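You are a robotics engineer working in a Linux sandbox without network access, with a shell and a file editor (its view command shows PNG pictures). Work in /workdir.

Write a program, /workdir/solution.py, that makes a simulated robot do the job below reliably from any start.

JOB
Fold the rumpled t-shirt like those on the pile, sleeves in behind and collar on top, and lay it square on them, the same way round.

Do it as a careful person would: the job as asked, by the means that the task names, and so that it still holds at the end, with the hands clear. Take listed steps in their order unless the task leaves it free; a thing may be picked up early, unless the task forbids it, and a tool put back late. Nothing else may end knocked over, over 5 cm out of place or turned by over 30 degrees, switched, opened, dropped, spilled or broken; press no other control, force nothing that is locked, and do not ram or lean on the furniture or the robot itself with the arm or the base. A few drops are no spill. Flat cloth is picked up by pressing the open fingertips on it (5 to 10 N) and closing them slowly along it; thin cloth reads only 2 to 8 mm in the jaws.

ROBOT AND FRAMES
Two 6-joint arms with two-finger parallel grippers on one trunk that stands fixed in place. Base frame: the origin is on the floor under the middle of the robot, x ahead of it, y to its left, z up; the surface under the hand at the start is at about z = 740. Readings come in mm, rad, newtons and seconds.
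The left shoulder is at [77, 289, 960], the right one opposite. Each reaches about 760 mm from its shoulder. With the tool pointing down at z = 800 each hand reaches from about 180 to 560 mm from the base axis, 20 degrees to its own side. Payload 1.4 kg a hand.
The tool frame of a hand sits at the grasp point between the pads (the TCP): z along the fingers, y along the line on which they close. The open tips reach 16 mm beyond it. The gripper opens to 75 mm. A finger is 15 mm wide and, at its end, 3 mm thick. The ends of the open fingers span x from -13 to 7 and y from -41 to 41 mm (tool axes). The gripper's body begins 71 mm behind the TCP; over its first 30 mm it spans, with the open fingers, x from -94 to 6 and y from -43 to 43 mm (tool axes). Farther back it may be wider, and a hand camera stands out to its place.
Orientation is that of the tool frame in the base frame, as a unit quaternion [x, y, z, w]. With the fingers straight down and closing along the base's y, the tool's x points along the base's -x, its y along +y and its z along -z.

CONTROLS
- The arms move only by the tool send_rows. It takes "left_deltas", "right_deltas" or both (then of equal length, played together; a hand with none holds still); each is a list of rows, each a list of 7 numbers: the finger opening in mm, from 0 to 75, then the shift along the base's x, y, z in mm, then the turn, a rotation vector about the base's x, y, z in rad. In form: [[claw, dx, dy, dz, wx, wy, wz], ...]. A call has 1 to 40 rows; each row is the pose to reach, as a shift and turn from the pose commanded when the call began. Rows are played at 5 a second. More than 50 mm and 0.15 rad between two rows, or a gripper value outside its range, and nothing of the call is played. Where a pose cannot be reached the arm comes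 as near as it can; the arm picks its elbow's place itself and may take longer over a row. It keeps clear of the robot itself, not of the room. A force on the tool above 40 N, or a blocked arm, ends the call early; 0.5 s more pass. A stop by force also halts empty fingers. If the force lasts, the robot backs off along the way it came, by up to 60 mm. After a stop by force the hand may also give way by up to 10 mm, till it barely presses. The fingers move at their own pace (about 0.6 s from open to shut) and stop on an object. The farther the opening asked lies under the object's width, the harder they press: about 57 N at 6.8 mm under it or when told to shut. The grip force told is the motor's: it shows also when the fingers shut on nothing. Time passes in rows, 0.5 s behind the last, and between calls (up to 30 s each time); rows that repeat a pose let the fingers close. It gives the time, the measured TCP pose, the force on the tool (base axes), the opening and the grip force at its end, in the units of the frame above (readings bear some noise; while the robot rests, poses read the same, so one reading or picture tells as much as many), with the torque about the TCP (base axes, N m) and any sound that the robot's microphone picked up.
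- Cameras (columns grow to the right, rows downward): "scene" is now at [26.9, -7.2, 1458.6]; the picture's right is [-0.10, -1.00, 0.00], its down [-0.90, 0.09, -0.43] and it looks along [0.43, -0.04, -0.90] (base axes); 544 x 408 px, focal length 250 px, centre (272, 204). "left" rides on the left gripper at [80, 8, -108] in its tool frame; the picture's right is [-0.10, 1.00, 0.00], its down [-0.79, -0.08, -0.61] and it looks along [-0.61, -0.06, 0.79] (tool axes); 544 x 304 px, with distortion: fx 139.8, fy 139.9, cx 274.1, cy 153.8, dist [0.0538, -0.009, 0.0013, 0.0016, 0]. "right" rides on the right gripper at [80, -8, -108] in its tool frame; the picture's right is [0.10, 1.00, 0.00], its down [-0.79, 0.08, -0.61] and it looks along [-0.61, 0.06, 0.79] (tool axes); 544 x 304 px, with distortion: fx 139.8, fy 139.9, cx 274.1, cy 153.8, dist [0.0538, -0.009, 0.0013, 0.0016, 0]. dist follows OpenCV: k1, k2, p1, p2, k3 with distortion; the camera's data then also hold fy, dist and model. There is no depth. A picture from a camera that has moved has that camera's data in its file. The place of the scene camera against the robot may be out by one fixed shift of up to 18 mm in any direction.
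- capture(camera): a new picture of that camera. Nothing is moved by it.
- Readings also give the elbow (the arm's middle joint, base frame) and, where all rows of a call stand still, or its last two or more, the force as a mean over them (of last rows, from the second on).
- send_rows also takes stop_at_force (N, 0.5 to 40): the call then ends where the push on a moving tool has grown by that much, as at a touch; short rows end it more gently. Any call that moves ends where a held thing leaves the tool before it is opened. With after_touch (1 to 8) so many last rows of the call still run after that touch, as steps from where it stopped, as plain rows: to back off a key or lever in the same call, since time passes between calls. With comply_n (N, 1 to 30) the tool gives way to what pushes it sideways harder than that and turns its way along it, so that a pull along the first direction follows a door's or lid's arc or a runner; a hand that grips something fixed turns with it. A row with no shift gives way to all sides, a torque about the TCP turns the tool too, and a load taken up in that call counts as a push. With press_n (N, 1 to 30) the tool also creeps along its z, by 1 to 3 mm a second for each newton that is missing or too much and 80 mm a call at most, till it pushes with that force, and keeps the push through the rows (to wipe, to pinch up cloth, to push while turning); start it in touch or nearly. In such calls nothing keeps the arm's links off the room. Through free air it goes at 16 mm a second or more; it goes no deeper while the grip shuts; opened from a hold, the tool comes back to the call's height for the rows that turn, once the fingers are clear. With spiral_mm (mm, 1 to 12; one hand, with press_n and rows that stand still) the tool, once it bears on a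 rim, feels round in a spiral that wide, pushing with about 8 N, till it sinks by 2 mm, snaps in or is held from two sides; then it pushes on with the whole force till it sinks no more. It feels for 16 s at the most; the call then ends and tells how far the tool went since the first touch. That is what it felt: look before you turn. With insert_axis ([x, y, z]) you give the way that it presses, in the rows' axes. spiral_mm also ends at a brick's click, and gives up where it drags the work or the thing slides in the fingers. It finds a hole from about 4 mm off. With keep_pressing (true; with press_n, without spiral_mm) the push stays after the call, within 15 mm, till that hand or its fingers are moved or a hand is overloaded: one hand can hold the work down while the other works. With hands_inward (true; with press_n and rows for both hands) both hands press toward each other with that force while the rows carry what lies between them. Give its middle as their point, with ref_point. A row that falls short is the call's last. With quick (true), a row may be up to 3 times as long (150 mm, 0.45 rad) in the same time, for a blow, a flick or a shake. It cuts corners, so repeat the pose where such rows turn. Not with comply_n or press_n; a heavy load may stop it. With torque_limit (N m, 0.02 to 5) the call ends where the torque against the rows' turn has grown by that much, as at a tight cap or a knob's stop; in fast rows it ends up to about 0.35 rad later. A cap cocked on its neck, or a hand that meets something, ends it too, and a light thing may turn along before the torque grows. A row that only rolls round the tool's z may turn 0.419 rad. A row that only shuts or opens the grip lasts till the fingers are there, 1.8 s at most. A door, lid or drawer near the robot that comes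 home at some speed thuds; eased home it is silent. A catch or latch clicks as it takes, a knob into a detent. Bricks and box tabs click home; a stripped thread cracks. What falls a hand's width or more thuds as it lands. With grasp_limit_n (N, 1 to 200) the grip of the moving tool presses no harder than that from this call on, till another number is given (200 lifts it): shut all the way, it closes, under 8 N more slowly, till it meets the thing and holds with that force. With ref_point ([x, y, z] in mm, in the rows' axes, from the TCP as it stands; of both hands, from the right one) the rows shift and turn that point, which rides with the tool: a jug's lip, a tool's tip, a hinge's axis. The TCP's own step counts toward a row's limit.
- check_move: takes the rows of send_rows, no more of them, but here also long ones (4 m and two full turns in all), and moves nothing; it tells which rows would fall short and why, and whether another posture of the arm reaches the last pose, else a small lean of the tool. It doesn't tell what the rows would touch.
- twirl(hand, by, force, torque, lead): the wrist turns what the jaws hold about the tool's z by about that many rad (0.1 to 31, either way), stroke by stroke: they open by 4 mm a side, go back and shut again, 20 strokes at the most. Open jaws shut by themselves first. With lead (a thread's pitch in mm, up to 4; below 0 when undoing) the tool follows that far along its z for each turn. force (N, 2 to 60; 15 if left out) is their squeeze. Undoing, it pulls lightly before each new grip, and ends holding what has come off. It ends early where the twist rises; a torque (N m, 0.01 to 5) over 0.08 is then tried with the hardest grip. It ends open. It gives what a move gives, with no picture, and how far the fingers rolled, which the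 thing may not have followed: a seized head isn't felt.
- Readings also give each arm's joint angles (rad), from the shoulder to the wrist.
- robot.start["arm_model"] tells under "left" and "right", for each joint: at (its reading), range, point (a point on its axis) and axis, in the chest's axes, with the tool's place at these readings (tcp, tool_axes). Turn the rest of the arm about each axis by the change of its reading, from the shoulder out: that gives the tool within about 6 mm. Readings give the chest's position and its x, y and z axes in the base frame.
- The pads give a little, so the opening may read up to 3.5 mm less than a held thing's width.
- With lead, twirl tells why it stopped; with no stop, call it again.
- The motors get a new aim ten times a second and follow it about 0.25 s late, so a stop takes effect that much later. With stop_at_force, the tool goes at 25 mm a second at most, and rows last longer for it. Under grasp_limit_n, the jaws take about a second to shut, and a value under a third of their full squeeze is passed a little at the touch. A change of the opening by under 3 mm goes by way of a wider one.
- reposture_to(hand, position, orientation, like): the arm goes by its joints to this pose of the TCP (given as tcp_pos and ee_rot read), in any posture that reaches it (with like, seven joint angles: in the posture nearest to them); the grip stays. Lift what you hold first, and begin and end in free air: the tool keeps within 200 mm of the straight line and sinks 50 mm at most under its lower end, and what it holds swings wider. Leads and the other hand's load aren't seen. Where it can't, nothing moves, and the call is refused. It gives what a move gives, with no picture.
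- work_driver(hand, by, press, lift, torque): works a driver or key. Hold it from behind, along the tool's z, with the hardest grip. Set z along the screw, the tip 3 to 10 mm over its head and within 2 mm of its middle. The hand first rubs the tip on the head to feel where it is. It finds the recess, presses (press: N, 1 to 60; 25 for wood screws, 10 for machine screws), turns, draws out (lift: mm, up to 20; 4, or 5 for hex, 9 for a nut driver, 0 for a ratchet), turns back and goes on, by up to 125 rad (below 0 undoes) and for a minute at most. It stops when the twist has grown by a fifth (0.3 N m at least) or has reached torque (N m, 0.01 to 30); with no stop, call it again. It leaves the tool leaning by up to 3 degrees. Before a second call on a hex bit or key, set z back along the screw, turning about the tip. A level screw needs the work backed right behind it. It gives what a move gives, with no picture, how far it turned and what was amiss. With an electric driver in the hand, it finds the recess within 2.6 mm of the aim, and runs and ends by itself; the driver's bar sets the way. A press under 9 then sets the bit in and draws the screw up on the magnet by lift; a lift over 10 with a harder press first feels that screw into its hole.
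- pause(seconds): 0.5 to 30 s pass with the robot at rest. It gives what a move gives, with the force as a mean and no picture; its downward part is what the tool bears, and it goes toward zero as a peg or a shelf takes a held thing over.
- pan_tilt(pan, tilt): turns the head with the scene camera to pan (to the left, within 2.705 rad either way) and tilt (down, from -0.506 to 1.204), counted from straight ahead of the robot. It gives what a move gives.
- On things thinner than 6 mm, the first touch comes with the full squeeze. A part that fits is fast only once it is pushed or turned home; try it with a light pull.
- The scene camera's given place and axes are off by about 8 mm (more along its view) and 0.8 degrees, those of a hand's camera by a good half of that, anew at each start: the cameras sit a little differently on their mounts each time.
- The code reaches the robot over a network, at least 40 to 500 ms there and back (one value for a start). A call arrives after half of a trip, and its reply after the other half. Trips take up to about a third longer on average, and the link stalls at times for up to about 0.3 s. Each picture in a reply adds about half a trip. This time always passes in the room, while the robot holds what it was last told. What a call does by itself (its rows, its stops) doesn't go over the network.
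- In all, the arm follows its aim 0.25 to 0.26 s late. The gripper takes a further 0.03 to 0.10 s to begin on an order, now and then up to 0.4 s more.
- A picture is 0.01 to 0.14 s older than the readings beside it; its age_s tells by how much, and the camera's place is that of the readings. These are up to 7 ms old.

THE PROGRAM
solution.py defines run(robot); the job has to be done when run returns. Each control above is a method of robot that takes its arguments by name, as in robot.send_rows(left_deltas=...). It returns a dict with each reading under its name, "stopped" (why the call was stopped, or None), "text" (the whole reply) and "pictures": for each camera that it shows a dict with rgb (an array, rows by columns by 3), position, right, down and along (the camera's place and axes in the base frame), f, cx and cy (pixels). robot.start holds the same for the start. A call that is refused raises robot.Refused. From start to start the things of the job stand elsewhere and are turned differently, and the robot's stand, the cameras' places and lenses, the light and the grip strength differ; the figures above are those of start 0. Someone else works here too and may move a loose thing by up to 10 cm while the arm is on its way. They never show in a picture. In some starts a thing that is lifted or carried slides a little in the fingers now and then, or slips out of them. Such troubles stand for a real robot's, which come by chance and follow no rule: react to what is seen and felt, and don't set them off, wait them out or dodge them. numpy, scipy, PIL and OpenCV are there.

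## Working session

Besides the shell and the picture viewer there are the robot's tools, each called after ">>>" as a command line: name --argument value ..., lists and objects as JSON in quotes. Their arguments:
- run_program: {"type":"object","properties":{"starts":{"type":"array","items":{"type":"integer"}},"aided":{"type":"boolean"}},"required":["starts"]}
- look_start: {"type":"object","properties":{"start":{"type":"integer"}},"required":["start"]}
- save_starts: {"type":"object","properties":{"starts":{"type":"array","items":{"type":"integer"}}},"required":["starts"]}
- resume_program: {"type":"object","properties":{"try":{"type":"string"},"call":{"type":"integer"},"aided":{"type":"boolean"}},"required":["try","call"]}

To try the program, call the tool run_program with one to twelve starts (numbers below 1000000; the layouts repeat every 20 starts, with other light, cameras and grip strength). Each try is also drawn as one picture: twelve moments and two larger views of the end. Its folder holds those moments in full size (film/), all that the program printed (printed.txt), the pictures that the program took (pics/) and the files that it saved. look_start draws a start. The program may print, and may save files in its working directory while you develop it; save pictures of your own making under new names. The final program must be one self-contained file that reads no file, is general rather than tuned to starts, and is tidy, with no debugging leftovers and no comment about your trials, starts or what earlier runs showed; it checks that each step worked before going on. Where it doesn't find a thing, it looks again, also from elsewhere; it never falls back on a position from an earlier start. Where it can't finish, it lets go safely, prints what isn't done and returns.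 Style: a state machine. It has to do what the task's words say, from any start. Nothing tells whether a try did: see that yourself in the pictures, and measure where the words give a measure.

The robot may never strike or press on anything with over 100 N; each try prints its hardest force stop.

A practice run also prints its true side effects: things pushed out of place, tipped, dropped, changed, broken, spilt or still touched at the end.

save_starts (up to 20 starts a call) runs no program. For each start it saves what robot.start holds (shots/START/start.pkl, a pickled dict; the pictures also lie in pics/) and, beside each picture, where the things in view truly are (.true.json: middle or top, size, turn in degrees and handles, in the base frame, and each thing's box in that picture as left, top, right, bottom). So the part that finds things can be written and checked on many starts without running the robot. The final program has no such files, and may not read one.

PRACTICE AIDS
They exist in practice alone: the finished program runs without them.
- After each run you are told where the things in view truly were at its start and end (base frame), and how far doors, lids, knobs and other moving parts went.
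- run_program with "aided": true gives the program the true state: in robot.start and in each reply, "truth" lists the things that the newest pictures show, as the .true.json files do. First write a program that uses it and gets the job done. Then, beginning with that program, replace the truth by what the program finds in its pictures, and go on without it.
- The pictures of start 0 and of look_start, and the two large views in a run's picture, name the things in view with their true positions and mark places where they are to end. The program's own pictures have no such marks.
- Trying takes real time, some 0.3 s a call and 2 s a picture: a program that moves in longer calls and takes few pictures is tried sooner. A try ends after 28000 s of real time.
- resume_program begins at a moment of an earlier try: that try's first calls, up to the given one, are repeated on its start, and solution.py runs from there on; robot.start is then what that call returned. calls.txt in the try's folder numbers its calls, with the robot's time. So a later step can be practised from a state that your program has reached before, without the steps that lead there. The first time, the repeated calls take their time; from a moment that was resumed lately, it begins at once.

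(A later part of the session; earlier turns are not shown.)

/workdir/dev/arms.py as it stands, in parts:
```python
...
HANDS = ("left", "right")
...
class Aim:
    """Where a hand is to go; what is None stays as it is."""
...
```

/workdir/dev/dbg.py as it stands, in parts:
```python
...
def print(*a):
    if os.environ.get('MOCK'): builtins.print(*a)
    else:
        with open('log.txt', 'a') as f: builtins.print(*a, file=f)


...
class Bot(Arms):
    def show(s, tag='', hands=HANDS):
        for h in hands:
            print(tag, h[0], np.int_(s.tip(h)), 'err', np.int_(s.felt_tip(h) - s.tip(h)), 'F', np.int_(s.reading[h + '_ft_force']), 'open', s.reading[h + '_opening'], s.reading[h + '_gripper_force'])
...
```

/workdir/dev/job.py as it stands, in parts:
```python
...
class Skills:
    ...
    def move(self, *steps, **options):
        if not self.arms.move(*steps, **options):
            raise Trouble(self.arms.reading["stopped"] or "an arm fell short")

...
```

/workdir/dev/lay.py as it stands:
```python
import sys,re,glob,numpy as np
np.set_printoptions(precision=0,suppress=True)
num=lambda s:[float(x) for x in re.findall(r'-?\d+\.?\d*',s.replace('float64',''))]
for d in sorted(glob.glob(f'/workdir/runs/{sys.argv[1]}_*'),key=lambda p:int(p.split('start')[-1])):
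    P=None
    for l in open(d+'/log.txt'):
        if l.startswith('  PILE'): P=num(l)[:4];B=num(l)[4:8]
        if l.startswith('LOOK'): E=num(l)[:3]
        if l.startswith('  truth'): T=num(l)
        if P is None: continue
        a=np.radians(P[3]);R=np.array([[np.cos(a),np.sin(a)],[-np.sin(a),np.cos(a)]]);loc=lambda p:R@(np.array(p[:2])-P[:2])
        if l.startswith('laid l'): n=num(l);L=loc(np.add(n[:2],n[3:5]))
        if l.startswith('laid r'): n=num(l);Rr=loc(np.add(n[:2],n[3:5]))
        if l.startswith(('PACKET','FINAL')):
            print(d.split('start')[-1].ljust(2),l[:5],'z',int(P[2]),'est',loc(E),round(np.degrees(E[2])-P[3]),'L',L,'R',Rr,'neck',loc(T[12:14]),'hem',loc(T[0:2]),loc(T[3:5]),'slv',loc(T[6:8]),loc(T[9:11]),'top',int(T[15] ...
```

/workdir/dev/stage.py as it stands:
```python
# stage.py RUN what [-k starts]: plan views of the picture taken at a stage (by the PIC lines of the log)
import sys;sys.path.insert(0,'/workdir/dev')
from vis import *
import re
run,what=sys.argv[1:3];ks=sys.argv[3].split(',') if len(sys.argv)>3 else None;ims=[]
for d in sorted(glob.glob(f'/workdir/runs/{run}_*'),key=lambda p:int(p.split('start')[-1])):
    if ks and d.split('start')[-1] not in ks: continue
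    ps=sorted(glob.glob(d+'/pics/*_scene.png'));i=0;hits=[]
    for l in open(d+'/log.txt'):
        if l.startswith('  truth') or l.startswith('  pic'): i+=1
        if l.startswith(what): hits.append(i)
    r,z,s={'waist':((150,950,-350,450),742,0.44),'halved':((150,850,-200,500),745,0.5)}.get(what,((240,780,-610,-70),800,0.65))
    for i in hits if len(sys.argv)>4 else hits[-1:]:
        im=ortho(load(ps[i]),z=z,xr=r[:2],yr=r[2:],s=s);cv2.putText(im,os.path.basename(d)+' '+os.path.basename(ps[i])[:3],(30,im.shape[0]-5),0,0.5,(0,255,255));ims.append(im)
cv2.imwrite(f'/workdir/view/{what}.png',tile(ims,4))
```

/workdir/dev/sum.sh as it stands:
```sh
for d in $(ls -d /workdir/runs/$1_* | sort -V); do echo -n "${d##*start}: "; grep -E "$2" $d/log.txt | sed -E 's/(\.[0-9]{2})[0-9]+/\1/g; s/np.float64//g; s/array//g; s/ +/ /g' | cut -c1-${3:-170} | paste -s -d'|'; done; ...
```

>>> run_program --starts '[32,33,22,35,24,25,38,39,28,29,30,31]' --aided true

```text
start 32: the program crashed; ended at 30 s after 11 calls; force stops 0; side effects: work shirt is still touched; picture: runs/022_start32/film.png
truly, at the start (base frame, mm): blue t-shirt middle [459.0, 47.0, 753.0], its own corners (two of the hem, then the upper outer ends) [[696.0, 146.0, 742.0], [605.0, -282.0, 742.0], [288.0, -23.0, 741.0], [341.0, -25.0, 751.0]], the middle of its top edge [360.0, 221.0, 747.0], 46% lying open
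truly, at the end (base frame, mm): blue t-shirt middle [473.0, 46.0, 753.0], its own corners (two of the hem, then the upper outer ends) [[733.0, 105.0, 743.0], [616.0, -247.0, 741.0], [288.0, -23.0, 741.0], [342.0, -25.0, 751.0]], the middle of its top edge [362.0, 219.0, 748.0], 47% lying open; folded blue t-shirt middle [525.0, -498.0, 769.0], turned -95.0 degrees; folded blue t-shirt middle [530.0, -513.0, 749.0], turned -98.0 degrees
Traceback (most recent call last):
  File "solution.py", line 1127, in run
    state = state()
  File "solution.py", line 982, in spread
    if not self.pinch({h: Pinch(p, bearing(h, p), inward=10 * unit(self.shirt.mean(axis=0) - p)) for h, p in spots.items()}, 7, learn=True):
           ~~~~~~~~~~^^^^^^^^^^^^^^^^^^^^^^^^^^^^^^^^^^^^^^^^^^^^^^^^^^^^^^^^^^^^^^^^^^^^^^^^^^^^^^^^^^^^^^^^^^^^^^^^^^^^^^^^^^^^^^^^^^^^^^
  File "solution.py", line 912, in pinch
    self.shut_on_cloth(empty, press + 4 * attempt)
    ~~~~~~~~~~~~~~~~~~^^^^^^^^^^^^^^^^^^^^^^^^^^^^
  File "solution.py", line 926, in shut_on_cloth
    if not self.arms.move({"rows": 7, **{hand: Aim() for hand in hands}}, {"rows": 8, **shut}, press_n=press):
           ~~~~~~~~~~~~~~^^^^^^^^^^^^^^^^^^^^^^^^^^^^^^^^^^^^^^^^^^^^^^^^^^^^^^^^^^^^^^^^^^^^^^^^^^^^^^^^^^^^
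  File "solution.py", line 255, in move
    return all(self.send(rows[k:k + 40], **options) for k in range(0, len(rows), 40))
  File "solution.py", line 255, in <genexpr>
    return all(self.send(rows[k:k + 40], **options) for k in range(0, len(rows), 40))
               ~~~~~~~~~^^^^^^^^^^^^^^^^^^^^^^^^^^^
  File "solution.py", line 773, in send
    ok = super().send(rows, **kw)
  File "solution.py", line 242, in send
    self.reading = self.robot.send_rows(**deltas, **options)
                   ~~~~~~~~~~~~~~~~~~~~^^^^^^^^^^^^^^^^^^^^^
Refused: the controller broke the call off; the robot may have moved

start 33: the program ran to its end; ended at 172 s after 63 calls; force stops 0; side effects: shirt pile was pushed out of place; picture: runs/022_start33/film.png
truly, at the start (base frame, mm): blue t-shirt middle [364.0, 24.0, 753.0], its own corners (two of the hem, then the upper outer ends) [[599.0, 127.0, 742.0], [514.0, -303.0, 742.0], [194.0, -49.0, 741.0], [246.0, -50.0, 751.0]], the middle of its top edge [262.0, 197.0, 747.0], 46% lying open; folded blue t-shirt middle [445.0, -521.0, 769.0], turned -84.0 degrees
truly, at the end (base frame, mm): blue t-shirt middle [476.0, -352.0, 792.0], its own corners (two of the hem, then the upper outer ends) [[582.0, -446.0, 781.0], [490.0, -473.0, 780.0], [528.0, -419.0, 787.0], [479.0, -392.0, 780.0]], the middle of its top edge [580.0, -509.0, 781.0], 31% lying open; folded blue t-shirt middle [493.0, -366.0, 769.0], turned -148.0 degrees; folded blue t-shirt middle [481.0, -370.0, 749.0], turned -151.0 degrees

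start 22: the program ran to its end; ended at 153 s after 63 calls; force stops 1, the hardest at 40 N; side effects: shirt pile was pushed out of place; picture: runs/022_start22/film.png
truly, at the start (base frame, mm): blue t-shirt middle [424.0, 10.0, 753.0], its own corners (two of the hem, then the upper outer ends) [[649.0, 134.0, 742.0], [603.0, -302.0, 742.0], [262.0, -78.0, 741.0], [314.0, -74.0, 751.0]], the middle of its top edge [308.0, 173.0, 747.0], 46% lying open; folded blue t-shirt middle [437.0, -541.0, 769.0], turned -85.0 degrees; folded blue t-shirt middle [442.0, -544.0, 749.0], turned -88.0 degrees
truly, at the end (base frame, mm): blue t-shirt middle [476.0, -326.0, 795.0], its own corners (two of the hem, then the upper outer ends) [[512.0, -399.0, 792.0], [493.0, -420.0, 796.0], [531.0, -383.0, 802.0], [525.0, -416.0, 780.0]], the middle of its top edge [562.0, -495.0, 781.0], 31% lying open; folded blue t-shirt middle [494.0, -350.0, 769.0], turned -147.0 degrees; folded blue t-shirt middle [483.0, -352.0, 749.0], turned -150.0 degrees

start 35: the program ran to its end; ended at 209 s after 69 calls; force stops 0; side effects: shirt pile was pushed out of place; picture: runs/022_start35/film.png
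truly, at the start (base frame, mm): blue t-shirt middle [364.0, -59.0, 753.0], its own corners (two of the hem, then the upper outer ends) [[601.0, 40.0, 742.0], [510.0, -388.0, 742.0], [193.0, -129.0, 741.0], [246.0, -131.0, 751.0]], the middle of its top edge [265.0, 115.0, 747.0], 46% lying open; folded blue t-shirt middle [404.0, -613.0, 769.0], turned -95.0 degrees; folded blue t-shirt middle [408.0, -628.0, 749.0], turned -97.0 degrees
truly, at the end (base frame, mm): blue t-shirt middle [499.0, -332.0, 792.0], its own corners (two of the hem, then the upper outer ends) [[578.0, -414.0, 782.0], [522.0, -449.0, 785.0], [573.0, -404.0, 787.0], [468.0, -388.0, 780.0]], the middle of its top edge [574.0, -500.0, 782.0], 29% lying open; folded blue t-shirt middle [508.0, -361.0, 769.0], turned -154.0 degrees; folded blue t-shirt middle [496.0, -364.0, 749.0], turned -156.0 degrees

start 24: the program ran to its end; ended at 171 s after 71 calls; force stops 0; side effects: shirt pile was pushed out of place; picture: runs/022_start24/film.png
truly, at the start (base frame, mm): blue t-shirt middle [421.0, 9.0, 753.0], its own corners (two of the hem, then the upper outer ends) [[653.0, 118.0, 742.0], [579.0, -314.0, 742.0], [253.0, -68.0, 741.0], [305.0, -68.0, 751.0]], the middle of its top edge [315.0, 179.0, 747.0], 46% lying open
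truly, at the end (base frame, mm): blue t-shirt middle [563.0, -380.0, 791.0], its own corners (two of the hem, then the upper outer ends) [[783.0, -464.0, 742.0], [612.0, -473.0, 791.0], [611.0, -368.0, 795.0], [567.0, -454.0, 780.0]], the middle of its top edge [631.0, -522.0, 785.0], 28% lying open

start 25: the program ran to its end; ended at 148 s after 63 calls; force stops 0; side effects: shirt pile was pushed out of place; picture: runs/022_start25/film.png
truly, at the start (base frame, mm): blue t-shirt middle [402.0, 6.0, 753.0], its own corners (two of the hem, then the upper outer ends) [[633.0, 118.0, 742.0], [564.0, -315.0, 742.0], [235.0, -73.0, 741.0], [288.0, -72.0, 751.0]], the middle of its top edge [294.0, 175.0, 747.0], 46% lying open
truly, at the end (base frame, mm): blue t-shirt middle [503.0, -308.0, 792.0], its own corners (two of the hem, then the upper outer ends) [[605.0, -386.0, 781.0], [549.0, -406.0, 782.0], [586.0, -364.0, 798.0], [496.0, -360.0, 780.0]], the middle of its top edge [618.0, -461.0, 781.0], 30% lying open; folded blue t-shirt middle [518.0, -330.0, 769.0], turned -145.0 degrees; folded blue t-shirt middle [506.0, -332.0, 749.0], turned -147.0 degrees

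start 38: the program ran to its end; ended at 142 s after 63 calls; force stops 0; side effects: shirt pile was pushed out of place; picture: runs/022_start38/film.png
truly, at the start (base frame, mm): blue t-shirt middle [441.0, 12.0, 753.0], its own corners (two of the hem, then the upper outer ends) [[676.0, 114.0, 742.0], [590.0, -316.0, 742.0], [271.0, -61.0, 741.0], [323.0, -62.0, 751.0]], the middle of its top edge [340.0, 184.0, 747.0], 46% lying open
truly, at the end (base frame, mm): blue t-shirt middle [540.0, -328.0, 792.0], its own corners (two of the hem, then the upper outer ends) [[672.0, -432.0, 781.0], [573.0, -482.0, 786.0], [591.0, -359.0, 791.0], [531.0, -392.0, 780.0]], the middle of its top edge [630.0, -468.0, 784.0], 28% lying open

start 39: the program ran to its end; ended at 191 s after 72 calls; force stops 0; side effects: shirt pile was pushed out of place; picture: runs/022_start39/film.png
truly, at the start (base frame, mm): blue t-shirt middle [400.0, 9.0, 753.0], its own corners (two of the hem, then the upper outer ends) [[633.0, 116.0, 742.0], [556.0, -315.0, 742.0], [231.0, -67.0, 741.0], [284.0, -66.0, 751.0]], the middle of its top edge [295.0, 180.0, 747.0], 46% lying open
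truly, at the end (base frame, mm): blue t-shirt middle [484.0, -311.0, 792.0], its own corners (two of the hem, then the upper outer ends) [[616.0, -416.0, 781.0], [545.0, -396.0, 782.0], [563.0, -299.0, 796.0], [507.0, -397.0, 780.0]], the middle of its top edge [561.0, -471.0, 781.0], 28% lying open; folded blue t-shirt middle [488.0, -343.0, 769.0], turned -148.0 degrees; folded blue t-shirt middle [475.0, -347.0, 749.0], turned -150.0 degrees

start 28: the program ran to its end; ended at 33 s after 15 calls; force stops 0; side effects: work shirt is still touched; picture: runs/022_start28/film.png
truly, at the start (base frame, mm): blue t-shirt middle [445.0, 0.0, 753.0], its own corners (two of the hem, then the upper outer ends) [[680.0, 104.0, 742.0], [597.0, -326.0, 742.0], [276.0, -74.0, 741.0], [328.0, -74.0, 751.0]], the middle of its top edge [343.0, 172.0, 747.0], 45% lying open
truly, at the end (base frame, mm): blue t-shirt middle [652.0, -34.0, 1098.0], its own corners (two of the hem, then the upper outer ends) [[638.0, 209.0, 1410.0], [621.0, -224.0, 1460.0], [632.0, -229.0, 915.0], [687.0, 236.0, 876.0]], the middle of its top edge [699.0, -80.0, 807.0], 14% lying open

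start 29: the program ran to its end; ended at 170 s after 71 calls; force stops 1, the hardest at 51 N; side effects: shirt pile was pushed out of place; picture: runs/022_start29/film.png
truly, at the start (base frame, mm): blue t-shirt middle [395.0, 51.0, 753.0], its own corners (two of the hem, then the upper outer ends) [[626.0, 163.0, 742.0], [557.0, -270.0, 742.0], [228.0, -28.0, 741.0], [281.0, -27.0, 751.0]], the middle of its top edge [287.0, 220.0, 747.0], 46% lying open; folded blue t-shirt middle [462.0, -475.0, 769.0], turned -96.0 degrees
truly, at the end (base frame, mm): blue t-shirt middle [517.0, -350.0, 791.0], its own corners (two of the hem, then the upper outer ends) [[701.0, -445.0, 767.0], [547.0, -467.0, 781.0], [573.0, -360.0, 787.0], [575.0, -447.0, 789.0]], the middle of its top edge [586.0, -500.0, 781.0], 29% lying open; folded blue t-shirt middle [513.0, -343.0, 769.0], turned -146.0 degrees

start 30: the program ran to its end; ended at 189 s after 77 calls; force stops 0; side effects: shirt pile was pushed out of place; picture: runs/022_start30/film.png
truly, at the start (base frame, mm): blue t-shirt middle [377.0, 112.0, 753.0], its own corners (two of the hem, then the upper outer ends) [[596.0, 245.0, 742.0], [569.0, -192.0, 742.0], [218.0, 16.0, 741.0], [270.0, 23.0, 751.0]], the middle of its top edge [253.0, 269.0, 747.0], 45% lying open; folded blue t-shirt middle [419.0, -412.0, 769.0], turned -96.0 degrees; folded blue t-shirt middle [423.0, -425.0, 749.0], turned -99.0 degrees
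truly, at the end (base frame, mm): blue t-shirt middle [468.0, -290.0, 795.0], its own corners (two of the hem, then the upper outer ends) [[307.0, -268.0, 782.0], [484.0, -220.0, 784.0], [578.0, -321.0, 797.0], [499.0, -378.0, 780.0]], the middle of its top edge [535.0, -502.0, 781.0], 31% lying open; folded blue t-shirt middle [483.0, -331.0, 769.0], turned -149.0 degrees; folded blue t-shirt middle [472.0, -332.0, 749.0], turned -150.0 degrees

start 31: the program crashed; ended at 28 s after 11 calls; force stops 0; side effects: work shirt is still touched; picture: runs/022_start31/film.png
truly, at the start (base frame, mm): blue t-shirt middle [431.0, 34.0, 753.0], its own corners (two of the hem, then the upper outer ends) [[674.0, 115.0, 742.0], [550.0, -306.0, 742.0], [255.0, -23.0, 741.0], [307.0, -28.0, 751.0]], the middle of its top edge [346.0, 215.0, 747.0], 46% lying open; folded blue t-shirt middle [467.0, -554.0, 769.0], turned -89.0 degrees; folded blue t-shirt middle [473.0, -562.0, 749.0], turned -92.0 degrees
truly, at the end (base frame, mm): blue t-shirt middle [438.0, 34.0, 753.0], its own corners (two of the hem, then the upper outer ends) [[698.0, 91.0, 742.0], [550.0, -281.0, 741.0], [255.0, -23.0, 741.0], [308.0, -28.0, 751.0]], the middle of its top edge [346.0, 215.0, 747.0], 47% lying open; folded blue t-shirt middle [467.0, -554.0, 769.0], turned -89.0 degrees; folded blue t-shirt middle [473.0, -562.0, 749.0], turned -92.0 degrees
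Traceback (most recent call last):
  File "solution.py", line 1127, in run
    state = state()
  File "solution.py", line 982, in spread
    if not self.pinch({h: Pinch(p, bearing(h, p), inward=10 * unit(self.shirt.mean(axis=0) - p)) for h, p in spots.items()}, 7, learn=True):
           ~~~~~~~~~~^^^^^^^^^^^^^^^^^^^^^^^^^^^^^^^^^^^^^^^^^^^^^^^^^^^^^^^^^^^^^^^^^^^^^^^^^^^^^^^^^^^^^^^^^^^^^^^^^^^^^^^^^^^^^^^^^^^^^^
  File "solution.py", line 912, in pinch
    self.shut_on_cloth(empty, press + 4 * attempt)
    ~~~~~~~~~~~~~~~~~~^^^^^^^^^^^^^^^^^^^^^^^^^^^^
  File "solution.py", line 926, in shut_on_cloth
    if not self.arms.move({"rows": 7, **{hand: Aim() for hand in hands}}, {"rows": 8, **shut}, press_n=press):
           ~~~~~~~~~~~~~~^^^^^^^^^^^^^^^^^^^^^^^^^^^^^^^^^^^^^^^^^^^^^^^^^^^^^^^^^^^^^^^^^^^^^^^^^^^^^^^^^^^^
  File "solution.py", line 255, in move
    return all(self.send(rows[k:k + 40], **options) for k in range(0, len(rows), 40))
  File "solution.py", line 255, in <genexpr>
    return all(self.send(rows[k:k + 40], **options) for k in range(0, len(rows), 40))
               ~~~~~~~~~^^^^^^^^^^^^^^^^^^^^^^^^^^^
  File "solution.py", line 773, in send
    ok = super().send(rows, **kw)
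  File "solution.py", line 242, in send
    self.reading = self.robot.send_rows(**deltas, **options)
                   ~~~~~~~~~~~~~~~~~~~~^^^^^^^^^^^^^^^^^^^^^
Refused: the controller broke the call off; the robot may have moved
```

```bash
cd /workdir; for k in 32 31 28; do echo "== $k"; grep -vE "truth|PILE" runs/022_start$k/log.txt | cut -c1-200; tail -4 runs/022_start$k/calls.txt; done; sh dev/sum.sh 022 "VAR|FAIL|NOTE|^halved" 150; python3 dev/lay.py 022 | sed -E 's/\.//g; s/ +/ /g; s/\[ /[/g'; python3 dev/stage.py 022 halved; python3 dev/stage.py 022 FINAL
```

```text
== 32
VAR {'twist': 0, 'ru': 152, 'iron': 10, 'opr': 62}
LOOK [ 536.2 -520.1] -0.12 t 4.5
mounts {'left': array([1.5, 4. , 0.5]), 'right': array([-8. ,  3. ,  5.5])}
  moved 0.0
  reg l [0. 0.] [ 7.3 -9.4] 1.0
  reg r [ 5.3 -7.9] [ 18.9 -16.2] 1.0
  CAMLOW left 751 [686.2 112.8 749. ]
press l [686 112 749] err [0 0 3] F [-2  0  2] open 60.0 0.0
press r [ 601 -247  749] err [-2  0  3] F [-6 -1  0] open 60.0 0.1
  CAMLOW left 751 [686.2 112.8 749. ]
7 12.2 s capture
8 12.8 s capture
9 13.5 s capture
10 15.8 s send_rows
== 31
VAR {'twist': 0.12, 'ru': 139, 'iron': 20, 'opr': 75}
LOOK [ 450.9 -579.2] -0.02 t 3.9
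mounts {'left': array([ 3.5, -1. ,  0.5]), 'right': array([ 8.5, -0.5, -5. ])}
  moved 0.0
  reg l [0. 0.] [-10.3 -10.7] 1.0
  reg r [-7.2 -8.7] [ -7.  -22.2] 1.0
  CAMLOW left 761 [659.9  81.6 749. ]
press l [659  81 749] err [-1  1  4] F [0 0 3] open 60.0 0.0
press r [ 555 -269  749] err [-3  0  3] F [0 0 2] open 60.0 0.0
  CAMLOW left 761 [659.9  81.6 749. ]
7 9.8 s capture
8 10.0 s capture
9 10.2 s capture
10 11.8 s send_rows
== 28
VAR {'twist': 0, 'ru': 139, 'iron': 0, 'opr': 75}
LOOK [ 485.4 -560.1] -0.08 t 3.9
mounts {'left': array([ 1.5, -1. ,  2. ]), 'right': array([ 6. ,  1.5, -5. ])}
  moved 0.0
  reg l [0. 0.] [ 9.  -4.9] 1.0
  reg r [ 6.5 -4.3] [ 28.3 -17.1] 1.0
  CAMLOW left 745 [679.7  69.6 749. ]
press l [679  69 749] err [2 0 7] F [-2  0  4] open 59.8 0.0
press r [ 594 -289  749] err [-3  0  2] F [0 0 2] open 59.5 0.1
  CAMLOW left 745 [679.7  69.6 749. ]
stop l [722  50 752] err [0 0 0] F [ 0 -1  7] open 2.1 44.4
stop r [ 594 -289  749] err [ 8  6 -8] F [3 1 8] open 2.9 58.0
  unreachable left [722.1  50.6 752.3] -0.02 [20.5 88.5 19.9 21.  89.5  0.5]
  CAMLOW left 731 [722.1  50.6 752.3]
closed l [722  50 754] err [0 0 0] F [ 1 -2  8] open 2.1 43.4
closed r [ 602 -282  739] err [0 0 0] F [4 2 8] open 2.9 58.3
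  CAMLOW left 747 [679.7  69.6 775. ]
up l [679  69 775] err [-24   8 -31] F [ 8 -3 -1] open 2.1 43.5
up r [ 594 -289  775] err [ -4  -2 -11] F [ 0  0 -3] open 2.9 58.7
stop l [ 617  215 1416] err [0 0 0] F [ 0 -1  1] open 1.8 43.1
stop r [ 630 -210 1460] err [  6  -3 -26] F [-6  0 -5] open 2.9 57.9
FAIL spread an arm fell short
12 25.7 s send_rows
13 27.2 s send_rows
14 32.7 s send_rows
15 32.8 s capture
22: VAR {'twist': 0.12, 'ru': 139, 'iron': 20, 'opr': 75}|halved [442.4 355.2] -1.22 stray 2.6 print 162 collar [361.8 12. ] -0.15 6.4 chest 199 seams [215.0, 232.0]| NOTE ['stopped in row 4 (left hand): the force on the tool passed its limit at 40 N (the readings are from after the stop); the commanded pose is now
24: VAR {'twist': 0, 'ru': 152, 'iron': 20, 'opr': 75}|halved [471.8 361.8] -1.35 stray 1.3 print 115 collar [348. 64.] -0.11 7.2 chest 232 seams [244.0, 256.0]
25: VAR {'twist': 0, 'ru': 139, 'iron': 10, 'opr': 75}|halved [472.5 336.3] -1.32 stray 0.4 print 161 collar [375. 20.] -0.21 8.8 chest 213 seams [241.0, 255.0]
28: VAR {'twist': 0, 'ru': 139, 'iron': 0, 'opr': 75}|FAIL spread an arm fell short
29: VAR {'twist': 0.12, 'ru': 139, 'iron': 10, 'opr': 75}|halved [445.5 351.4] -1.27 stray 1.4 print 136 collar [344.6 24. ] -0.14 4.2 chest 208 seams [220.0, 248.0]| NOTE ['stopped in row 4 (left hand): the force on the tool passed its limit at 51 N (the readings are from after the stop); the commanded pose is now
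30: VAR {'twist': 0, 'ru': 152, 'iron': 10, 'opr': 62}|halved [492. 340.9] -1.3 stray 0.7 print 142 collar [350.6 28. ] -0.21 4.0 chest 208 seams [252.0, 259.0]
31: VAR {'twist': 0.12, 'ru': 139, 'iron': 20, 'opr': 75}
32: VAR {'twist': 0, 'ru': 152, 'iron': 10, 'opr': 62}
33: VAR {'twist': 0, 'ru': 139, 'iron': 10, 'opr': 75}|halved [440.7 357.1] -1.37 stray 1.1 print 150 collar [372.7 16. ] -0.07 5.5 chest 222 seams [230.0, 245.0]
35: VAR {'twist': 0.12, 'ru': 152, 'iron': 0, 'opr': 75}|halved [440.4 359.9] -1.17 stray 2.4 print 132 collar [329.2 42. ] -0.24 4.2 chest 196 seams [227.0, 247.0]
38: VAR {'twist': 0.12, 'ru': 139, 'iron': 10, 'opr': 75}|halved [452.6 345.7] -1.21 stray 1.6 print 126 collar [343.8 2. ] -0.08 8.5 chest 216 seams [229.0, 241.0]
39: VAR {'twist': 0, 'ru': 139, 'iron': 20, 'opr': 62}|halved [470.6 348.1] -1.29 stray 1.0 print 147 collar [357.9 20. ] -0.14 7.7 chest 209 seams [242.0, 249.0]| NOTE ['stopped in row 14 (left hand): the held thing left the tool; the commanded pose is now the measured one']
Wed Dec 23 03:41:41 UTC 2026
22 PACKE z 769 est [-2 6] -1 L [-165 -122] R [91 -127] neck [160 -19] hem [52 -10] [60 -39] slv [49 15] [72 -8] top 846 [-0 4 -12 4 -16 -1 7 37 5 -161 16 7
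 7]
22 FINAL z 769 est [-3 8] -1 L [-165 -122] R [91 -127] neck [159 -22] hem [51 -12] [58 -39] slv [48 13] [72 -10] top 845 [-4 -1 -15 0 -2 8 6 33 -8]
24 PACKE z 769 est [-14 5] -1 L [-154 -120] R [92 -113] neck [156 -31] hem [185 133] [98 -8] slv [3 43] [57 -33] top 822 [-12 -2 -14 1 -9 1 10 13 -3 -154 16 7
 7]
24 PACKE z 769 est [-14 5] -1 L [-161 -127] R [83 -125] neck [147 -28] hem [184 138] [99 -16] slv [12 43] [60 -42] top 821 [-6 -2 -17 -0 -10 0 9 12 3 -154 16 15
 10]
24 FINAL z 769 est [-13 5] -1 L [-161 -127] R [83 -125] neck [155 -25] hem [187 135] [104 -15] slv [14 40] [64 -43] top 815 [-12 -4 -17 -1 -6 1 10 14 -11]
25 PACKE z 769 est [24 6] -1 L [-173 -123] R [80 -125] neck [164 2] hem [96 39] [80 -18] slv [68 35] [13 -34] top 822 [-1 -0 -6 4 -5 6 5 16 2 -168 16 7
 7]
25 FINAL z 769 est [19 10] -1 L [-173 -123] R [80 -125] neck [165 7] hem [96 39] [80 -18] slv [67 36] [12 -35] top 816 [-8 -5 -4 -1 -6 11 4 19 -5]
29 PACKE z 769 est [7 -7] -1 L [-142 -132] R [98 -124] neck [174 -26] hem [187 68] [125 -40] slv [45 22] [119 -9] top 833 [-18 0 5 1 -13 0 10 19 4 -152 16 7
 7]
29 PACKE z 769 est [7 -7] -1 L [-142 -132] R [99 -123] neck [175 -24] hem [185 101] [128 -38] slv [51 42] [130 -9] top 830 [-18 4 0 7 -13 0 10 20 1 -152 16 20
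 9]
29 PACKE z 769 est [7 -7] -1 L [-143 -132] R [98 -124] neck [175 -23] hem [191 98] [125 -37] slv [48 42] [123 -8] top 832 [-10 4 1 7 -11 -0 10 17 -8 -152 16 32
 8]
29 FINAL z 769 est [7 -7] -1 L [-143 -132] R [98 -124] neck [171 -27] hem [190 99] [122 -41] slv [48 40] [121 -7] top 831 [-13 1 -4 3 -7 13 10 8 -14]
30 PACKE z 769 est [14 3] -1 L [-166 -127] R [83 -121] neck [158 -45] hem [72 34] [38 67] slv [22 80] [39 -16] top 832 [9 -3 -3 10 -4 -12 9 21 -20 -155 16 7
 7]
30 PACKE z 769 est [14 3] -1 L [-168 -128] R [86 -119] neck [157 -49] hem [-130 -102] [-116 40] slv [24 73] [45 -30] top 840 [-19 -12 -8 -10 34 -16 8 24 -22 -155 16 0
 11]
30 PACKE z 769 est [14 3] -1 L [-153 -128] R [98 -118] neck [171 -44] hem [-143 -123] [-95 57] slv [41 86] [49 -10] top 845 [-18 5 7 7 27 -14 10 37 -21 -141 16 14
 21]
30 FINAL z 769 est [4 11] -1 L [-153 -128] R [98 -118] neck [173 -43] hem [-145 -118] [-95 58] slv [40 87] [49 -10] top 841 [-28 -6 13 -5 25 23 10 46 -29]
33 PACKE z 769 est [-10 3] -1 L [-177 -118] R [83 -128] neck [165 -5] hem [114 32] [89 -59] slv [63 2] [15 -26] top 829 [6 -4 -5 7 -13 6 5 7 -7 -166 16 7
 7]
33 FINAL z 769 est [-10 3] -1 L [-177 -118] R [83 -128] neck [167 -2] hem [115 33] [89 -59] slv [63 2] [15 -26] top 826 [6 -4 -8 7 -7 15 5 7 -7]
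35 PACKE z 769 est [-4 -12] -1 L [-162 -130] R [103 -133] neck [152 -5] hem [112 30] [107 -31] slv [60 24] [10 -50] top 824 [-11 -12 -26 -8 -11 -0 10 7 -4 -145 16 7
 7]
35 PACKE z 769 est [-4 -12] -1 L [-162 -129] R [104 -132] neck [152 -3] hem [117 48] [100 -27] slv [56 28] [6 -55] top 823 [-6 -10 -25 -5 -11 -1 9 8 3 -145 16 15
 18]
35 PACKE z 769 est [-4 -12] -1 L [-162 -127] R [102 -132] neck [153 -3] hem [78 40] [85 -27] slv [67 40] [7 -48] top 821 [2 -2 -25 3 -11 -1 9 8 4 -145 16 19
 27]
35 FINAL z 769 est [-4 -12] -1 L [-162 -127] R [102 -132] neck [154 -2] hem [78 40] [85 -26] slv [67 40] [7 -48] top 821 [2 -2 -24 4 -8 0 9 7 6]
38 PACKE z 769 est [8 -2] -1 L [-169 -126] R [98 -130] neck [145 -7] hem [139 48] [126 -65] slv [33 20] [28 -48] top 821 [-11 -3 -33 -2 -13 1 6 -8 11 -152 16 7
 7]
38 FINAL z 769 est [8 -2] -1 L [-169 -126] R [98 -130] neck [146 -7] hem [139 48] [127 -62] slv [33 20] [28 -48] top 817 [-11 -3 -33 -3 -7 2 10 -8 4]
39 PACKE z 769 est [-6 12] 0 L [-166 -123] R [75 -118] neck [147 -10] hem [124 62] [77 21] slv [3 89] [61 3] top 821 [-1 14 -21 16 -10 2 5 3 5 -159 16 7
 7]
39 PACKE z 769 est [-6 12] 0 L [-167 -122] R [76 -117] neck [147 -10] hem [124 58] [74 21] slv [2 90] [53 4] top 818 [3 16 -19 19 -10 2 5 2 4 -159 16 8
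 -1]
39 PACKE z 769 est [-6 12] 0 L [-167 -122] R [73 -117] neck [144 -9] hem [131 68] [76 20] slv [4 88] [56 -12] top 821 [-2 16 -25 19 -8 2 6 1 5 -159 16 6
 -10]
39 FINAL z 769 est [-9 13] 0 L [-167 -122] R [73 -117] neck [147 -6] hem [130 70] [75 20] slv [2 87] [56 -13] top 820 [-6 12 -24 12 -8 4 7 -0 -6]
```

View /workdir/view/halved.png

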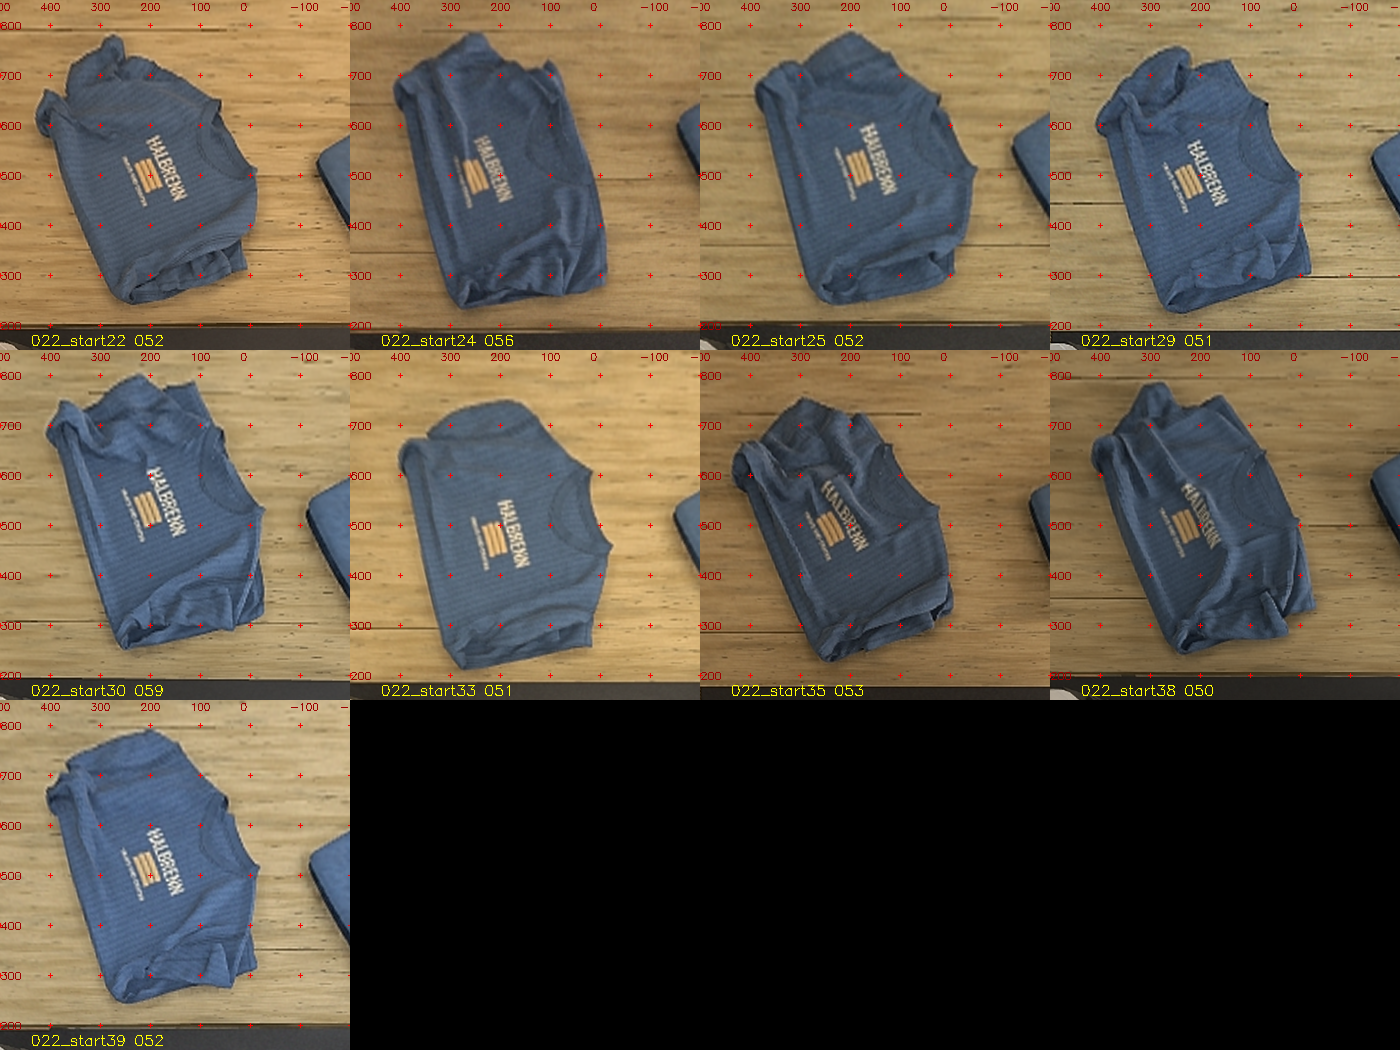

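View /workdir/view/FINAL.png

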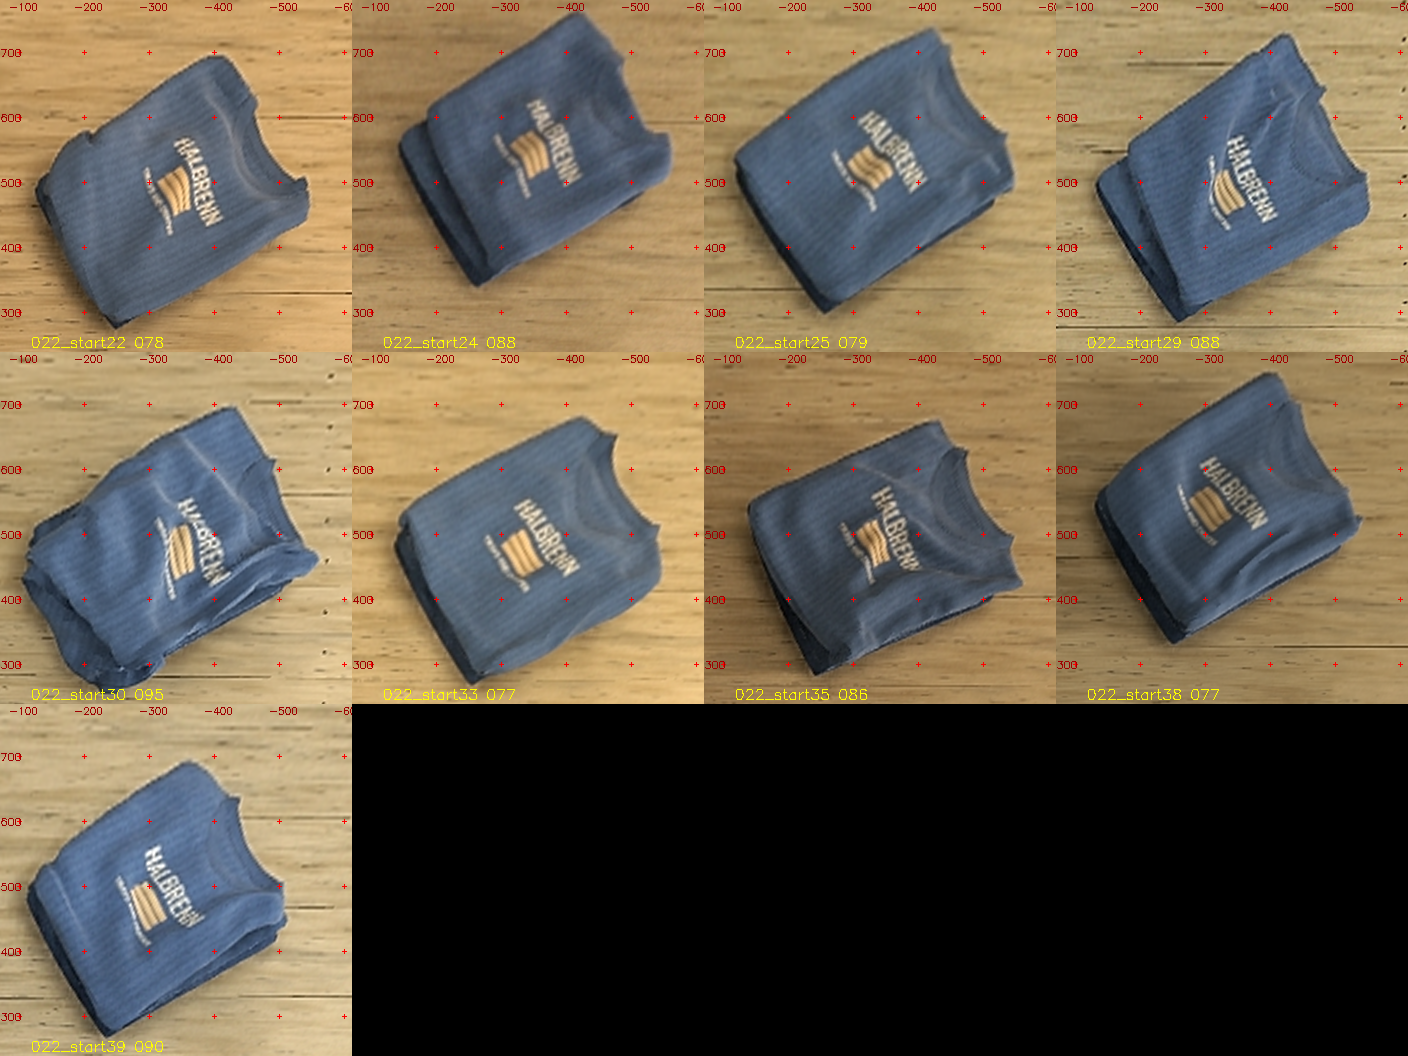

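```bash
cd /workdir && grep -n "insert_axis" dev/*.py | head -3; cp solution.py /tmp/sol022.py; cp dev/job.py dev/job022.py; cat dev/arms.py dev/sight.py dev/shapes.py dev/dbg.py > solution.py; cat >> solution.py <<'E'
def run(robot):
    a = Bot(robot, robot.start); a.show('start')
    try:
        a.move({"rows": 7, **{h: Aim() for h in HANDS}}, {"rows": 8, **{h: Aim(grip=0) for h in HANDS}}, press_n=7, insert_axis=[0, 0, -1])
    except robot.Refused as e:
        print('REFUSED', e)
    print(a.reading['text']); a.show('closed')
E
for k in 24 29 30 35; do echo == $k; grep -E "^waist|reg|^press|^closed|^up|^hang span|^iron|^stop" runs/022_start$k/log.txt | cut -c1-110; done
```

```text
== 24
  reg l [0. 0.] [-5.2 15.9] 1.0
  reg r [-4.2 13. ] [ 2.7 13. ] 1.0
press l [640  82 749] err [-2  0  3] F [0 0 3] open 60.0 0.0
press r [ 576 -277  749] err [-2  0  3] F [-1  0  2] open 60.0 0.1
closed l [659  72 749] err [0 0 0] F [-8  2  8] open 0.0 26.1
closed r [ 577 -268  741] err [0 0 0] F [-6  2  9] open 3.6 51.2
up l [640  82 775] err [ -7   2 -16] F [ 8 -3 -3] open 0.0 25.3
up r [ 576 -277  775] err [  2  -3 -10] F [ 0  0 -2] open 3.6 52.3
press l [632  77 749] err [-3  3  0] F [-1  1 12] open 71.7 0.0
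closed l [635  71 748] err [0 0 0] F [ 1 -2 14] open 2.4 39.5
up l [632  77 775] err [ -8   7 -20] F [ 8 -3 -1] open 2.4 39.7
  reg l [-2.8 14.5] [ 1.  18.2] 1.0
  reg r [ 2.3 14.2] [ 5.  11.2] 1.0
waist [252.7  18. ] 0.04 3.2 {'left': 231.0, 'right': 238.0}
  reg l [-0.9 16.4] [ 2.2 18.8] 0.98
  reg r [ 2.9 12.5] [ 1.8 12.2] 1.0
press l [526 207 749] err [-15  13  -7] F [ 0  1 12] open 59.7 0.0
press r [ 536 -189  749] err [-2 -9 -3] F [-3 -1  0] open 59.7 0.1
closed l [510 215 740] err [0 0 0] F [0 0 8] open 3.3 40.2
closed r [ 532 -193  741] err [0 0 0] F [4 2 9] open 3.0 55.4
up l [526 207 775] err [ 0  2 -8] F [ 7 -1 -1] open 3.3 39.5
up r [ 536 -189  775] err [  4  -2 -10] F [ 1  0 -2] open 3.0 55.0
hang span 413.63937201439376
  reg l [-0.4 16.4] [ 6.8 23.9] 0.94
  reg r [ 3.  13.7] [-2.7  1.8] 0.82
press l [331 282 749] err [0 3 0] F [-4  3 24] open 65.4 0.1
press r [422  66 749] err [ 2 -6 -2] F [-1 -1  2] open 75.0 0.1
closed l [342 283 748] err [0 0 0] F [-1  2 15] open 7.8 8.4
closed r [425  69 742] err [0 0 0] F [-1 -3 12] open 8.1 10.5
up l [331 282 810] err [ 0  3 -6] F [ 0  0 -2] open 4.2 55.2
up r [422  66 810] err [  0  -3 -14] F [ 5  4 -1] open 8.1 8.7
iron l [ 376 -311  785] err [ 3 -4 17] F [-1  2 10] open 3.9 54.8
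iron r [ 508 -514  785] err [3 0 0] F [-2  0  8] open 8.1 9.2
iron l [ 367 -296  785] err [  0 -10  12] F [ 2 -6  2] open 36.0 0.0
iron r [ 521 -535  785] err [5 7 6] F [-4  2 15] open 49.5 0.1
== 29
  reg l [0. 0.] [-17.4  -0.9] 1.0
  reg r [-13.7  -0.6] [ 2.5 -8.7] 1.0
press l [629 117 749] err [-2  0  8] F [ 2  0 14] open 59.8 0.1
press r [ 556 -234  749] err [-2  0  2] F [0 0 1] open 59.8 0.0
closed l [633 110 758] err [0 0 0] F [-8  2  7] open 2.9 53.1
closed r [ 557 -228  740] err [0 0 0] F [-6  1  7] open 3.5 51.2
up l [629 117 775] err [ -2   1 -10] F [ 5 -2  0] open 2.9 52.7
up r [ 556 -234  775] err [  0  -1 -10] F [ 1  0 -2] open 3.2 51.6
  reg l [-11.8  -1.4] [-2.8  1.9] 1.0
  reg r [ 1.2 -5. ] [ 7.5 -7.3] 1.0
waist [259.5  -2. ] 0.02 1.6 {'left': 197.0, 'right': 242.0}
  reg l [-6.4 -0.2] [-9.  -1.7] 1.0
  reg r [ 2.2 -7.1] [ 4.7 -9.2] 1.0
press l [553 170 749] err [-7  6 -3] F [5 0 9] open 59.8 0.1
press r [ 539 -197  749] err [-2 -8 -3] F [0 0 1] open 59.8 0.0
closed l [545 173 743] err [0 0 0] F [ 5 -2 10] open 3.5 53.0
closed r [ 536 -199  741] err [0 0 0] F [2 2 9] open 3.2 49.5
up l [553 170 775] err [  2   1 -10] F [ 4 -1 -1] open 3.5 53.7
up r [ 539 -197  775] err [ 4 -1 -9] F [ 0  0 -2] open 3.2 49.6
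hang span 386.8899461971917
  reg l [-5.2  0.1] [5.1 0.3] 1.0
  reg r [ 2.8 -4.2] [ 1.8 -6.6] 0.6
stop l [318 287 758] err [0 0 0] F [0 1 5] open 66.2 0.0
stop r [411  50 749] err [0 0 0] F [ 0  0 -2] open 74.9 0.2
press l [318 287 758] err [0 0 0] F [0 1 5] open 66.2 0.0
press r [411  50 749] err [0 0 0] F [ 0  0 -2] open 74.9 0.2
closed l [326 283 754] err [0 0 0] F [ 1  3 14] open 2.9 51.6
closed r [406  56 742] err [0 0 0] F [ 0 -1 12] open 6.1 41.7
up l [319 287 810] err [-3 -1 -5] F [ 0  0 -2] open 2.9 50.5
up r [409  59 810] err [  3  -1 -13] F [ 0  1 -2] open 6.1 41.5
iron l [ 321 -293  795] err [ 3 -7 18] F [ 0  4 15] open 2.9 50.8
iron r [ 467 -498  795] err [ 0  4 -6] F [-1  1  3] open 5.4 37.6
iron l [ 312 -278  795] err [  1 -26  23] F [ 2 -5  8] open 35.8 0.0
iron r [ 481 -519  795] err [ 3 -2 -8] F [-4  4  0] open 50.2 0.1
== 30
  reg l [0. 0.] [24.8  0.2] 1.0
  reg r [19.3 -0.1] [  9.1 -18.3] 1.0
press l [580 207 749] err [-2  2  2] F [-1  0  1] open 60.3 0.1
press r [ 574 -150  749] err [-2  0  1] F [0 0 1] open 60.0 0.1
closed l [586 203 740] err [0 0 0] F [-8  0  8] open 2.8 58.2
closed r [ 577 -148  747] err [0 0 0] F [ 4  1 10] open 3.7 47.0
up l [580 207 775] err [ -1   1 -11] F [ 0 -1 -2] open 2.8 58.3
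up r [ 574 -150  775] err [  0   0 -12] F [ 1  0 -2] open 3.7 46.5
  reg l [18.6 -2.8] [18.  7.] 1.0
  reg r [ 11.7 -11.4] [  4.8 -19.1] 1.0
waist [272.1  76. ] 0.02 2.7 {'left': 231.0, 'right': 243.0}
  reg l [18.8  1.2] [27.   6.1] 1.0
  reg r [  8.8 -15.5] [  6.6 -20.5] 1.0
press l [529 278 749] err [-3  6 -3] F [-2  0  2] open 60.5 0.0
press r [ 551 -108  749] err [-4 -5 -2] F [ 2  0 10] open 60.5 0.0
closed l [525 278 741] err [0 0 0] F [-7  0  7] open 3.5 57.4
closed r [ 547 -106  746] err [0 0 0] F [-2  0  8] open 3.7 47.8
up l [529 278 775] err [  1   1 -10] F [ 6 -1 -1] open 3.5 58.0
up r [ 551 -108  775] err [ 5  0 -8] F [ 0  1 -2] open 3.7 48.3
hang span 415.66177422461
  reg l [17.9  1.3] [26.3  5.4] 1.0
  reg r [ 10.7 -13.6] [ -0.6 -26.5] 0.89
press l [345 274 749] err [-2  5 -4] F [0 0 6] open 65.5 0.1
press r [441  72 749] err [ 2 -3  2] F [1 0 7] open 62.3 0.1
closed l [348 271 742] err [0 0 0] F [-2  1 15] open 3.0 49.9
closed r [446  83 747] err [0 0 0] F [-1 -5 13] open 6.2 12.1
up l [345 274 810] err [ 1  5 -5] F [ 0  0 -2] open 2.8 49.2
up r [441  72 810] err [ -1  -9 -21] F [ 3  2 -2] open 5.8 9.1
iron l [ 297 -261  795] err [1 6 0] F [0 1 4] open 2.5 48.9
iron r [ 439 -458  795] err [ -2  -2 -10] F [-4  0 13] open 3.0 57.8
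iron l [ 288 -246  795] err [ 0  5 -7] F [ 2 -7  0] open 35.4 0.0
iron r [ 452 -479  795] err [-1 14 -5] F [-3  8 12] open 49.7 0.0
== 35
  reg l [0. 0.] [ -2.7 -12.4] 1.0
  reg r [ -2.  -10.4] [-8.6 -3. ] 1.0
press l [578   6 749] err [-2  2  3] F [0 0 2] open 60.0 0.1
press r [ 516 -354  749] err [-4  0  2] F [0 0 1] open 60.0 0.1
closed l [601 -10 739] err [0 0 0] F [ 2 -2 11] open 2.6 51.2
closed r [ 512 -351  741] err [0 0 0] F [5 1 8] open 3.4 51.0
up l [578   6 775] err [-10   6 -16] F [ 8 -4 -1] open 2.6 51.2
up r [ 516 -354  775] err [  3   0 -10] F [ 2  0 -1] open 3.4 50.9
  reg l [ -3.  -10.7] [ -4.9 -11. ] 1.0
  reg r [-7.4 -5.7] [ -5.  -10.6] 1.0
waist [248.7 -13. ] 0.04 2.6 {'left': 208.0, 'right': 230.0}
  reg l [ -3.8 -11.2] [ 5.7 -6.5] 0.92
  reg r [-5.8 -7.8] [-10.9  -6.3] 1.0
press l [527 179 749] err [-16  11  -8] F [-4  1  8] open 60.0 0.0
press r [ 542 -199  749] err [ 0 -5 -3] F [-2  0  2] open 60.3 0.1
closed l [511 182 740] err [0 0 0] F [-5  0  8] open 6.2 7.9
closed r [ 541 -197  741] err [0 0 0] F [-2  0 10] open 3.3 51.5
up l [527 179 775] err [ 0  2 -9] F [ 8 -3  0] open 3.6 51.2
up r [ 542 -199  775] err [  1   0 -10] F [ 0  1 -2] open 3.3 51.0
hang span 388.4794153950817
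  reg l [ -3.7 -11.5] [  2.1 -16.7] 0.9
  reg r [-5.6 -9.3] [ 3.4 -4.4] 1.0
press l [324 298 749] err [-3  6 -8] F [0 0 2] open 66.5 0.2
press r [432  70 749] err [ 1 -8 -1] F [4 0 8] open 74.8 0.1
closed l [334 296 737] err [0 0 0] F [-2  1 14] open 3.1 51.0
closed r [439  72 744] err [0 0 0] F [ 2  0 13] open 5.3 51.3
up l [324 298 810] err [ 0  3 -4] F [ 0  0 -1] open 3.1 50.8
up r [432  70 810] err [ -4  -6 -16] F [ 0  0 -2] open 5.3 51.0
```

>>> resume_program --try "022_start32" --call 10 --aided true

```text
start 32: the program ran to its end; ended at 26 s after 1 calls; force stops 0; side effects: work shirt is still touched; picture: runs/023_start32/film.png
truly, at the start (base frame, mm): blue t-shirt middle [459.0, 47.0, 753.0], its own corners (two of the hem, then the upper outer ends) [[696.0, 146.0, 742.0], [605.0, -282.0, 742.0], [288.0, -23.0, 741.0], [341.0, -25.0, 751.0]], the middle of its top edge [360.0, 221.0, 747.0], 46% lying open
truly, at the end (base frame, mm): blue t-shirt middle [467.0, 46.0, 753.0], its own corners (two of the hem, then the upper outer ends) [[709.0, 106.0, 741.0], [603.0, -251.0, 742.0], [288.0, -24.0, 741.0], [341.0, -25.0, 751.0]], the middle of its top edge [361.0, 220.0, 747.0], 46% lying open; folded blue t-shirt middle [525.0, -498.0, 769.0], turned -95.0 degrees; folded blue t-shirt middle [530.0, -513.0, 749.0], turned -98.0 degrees
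```

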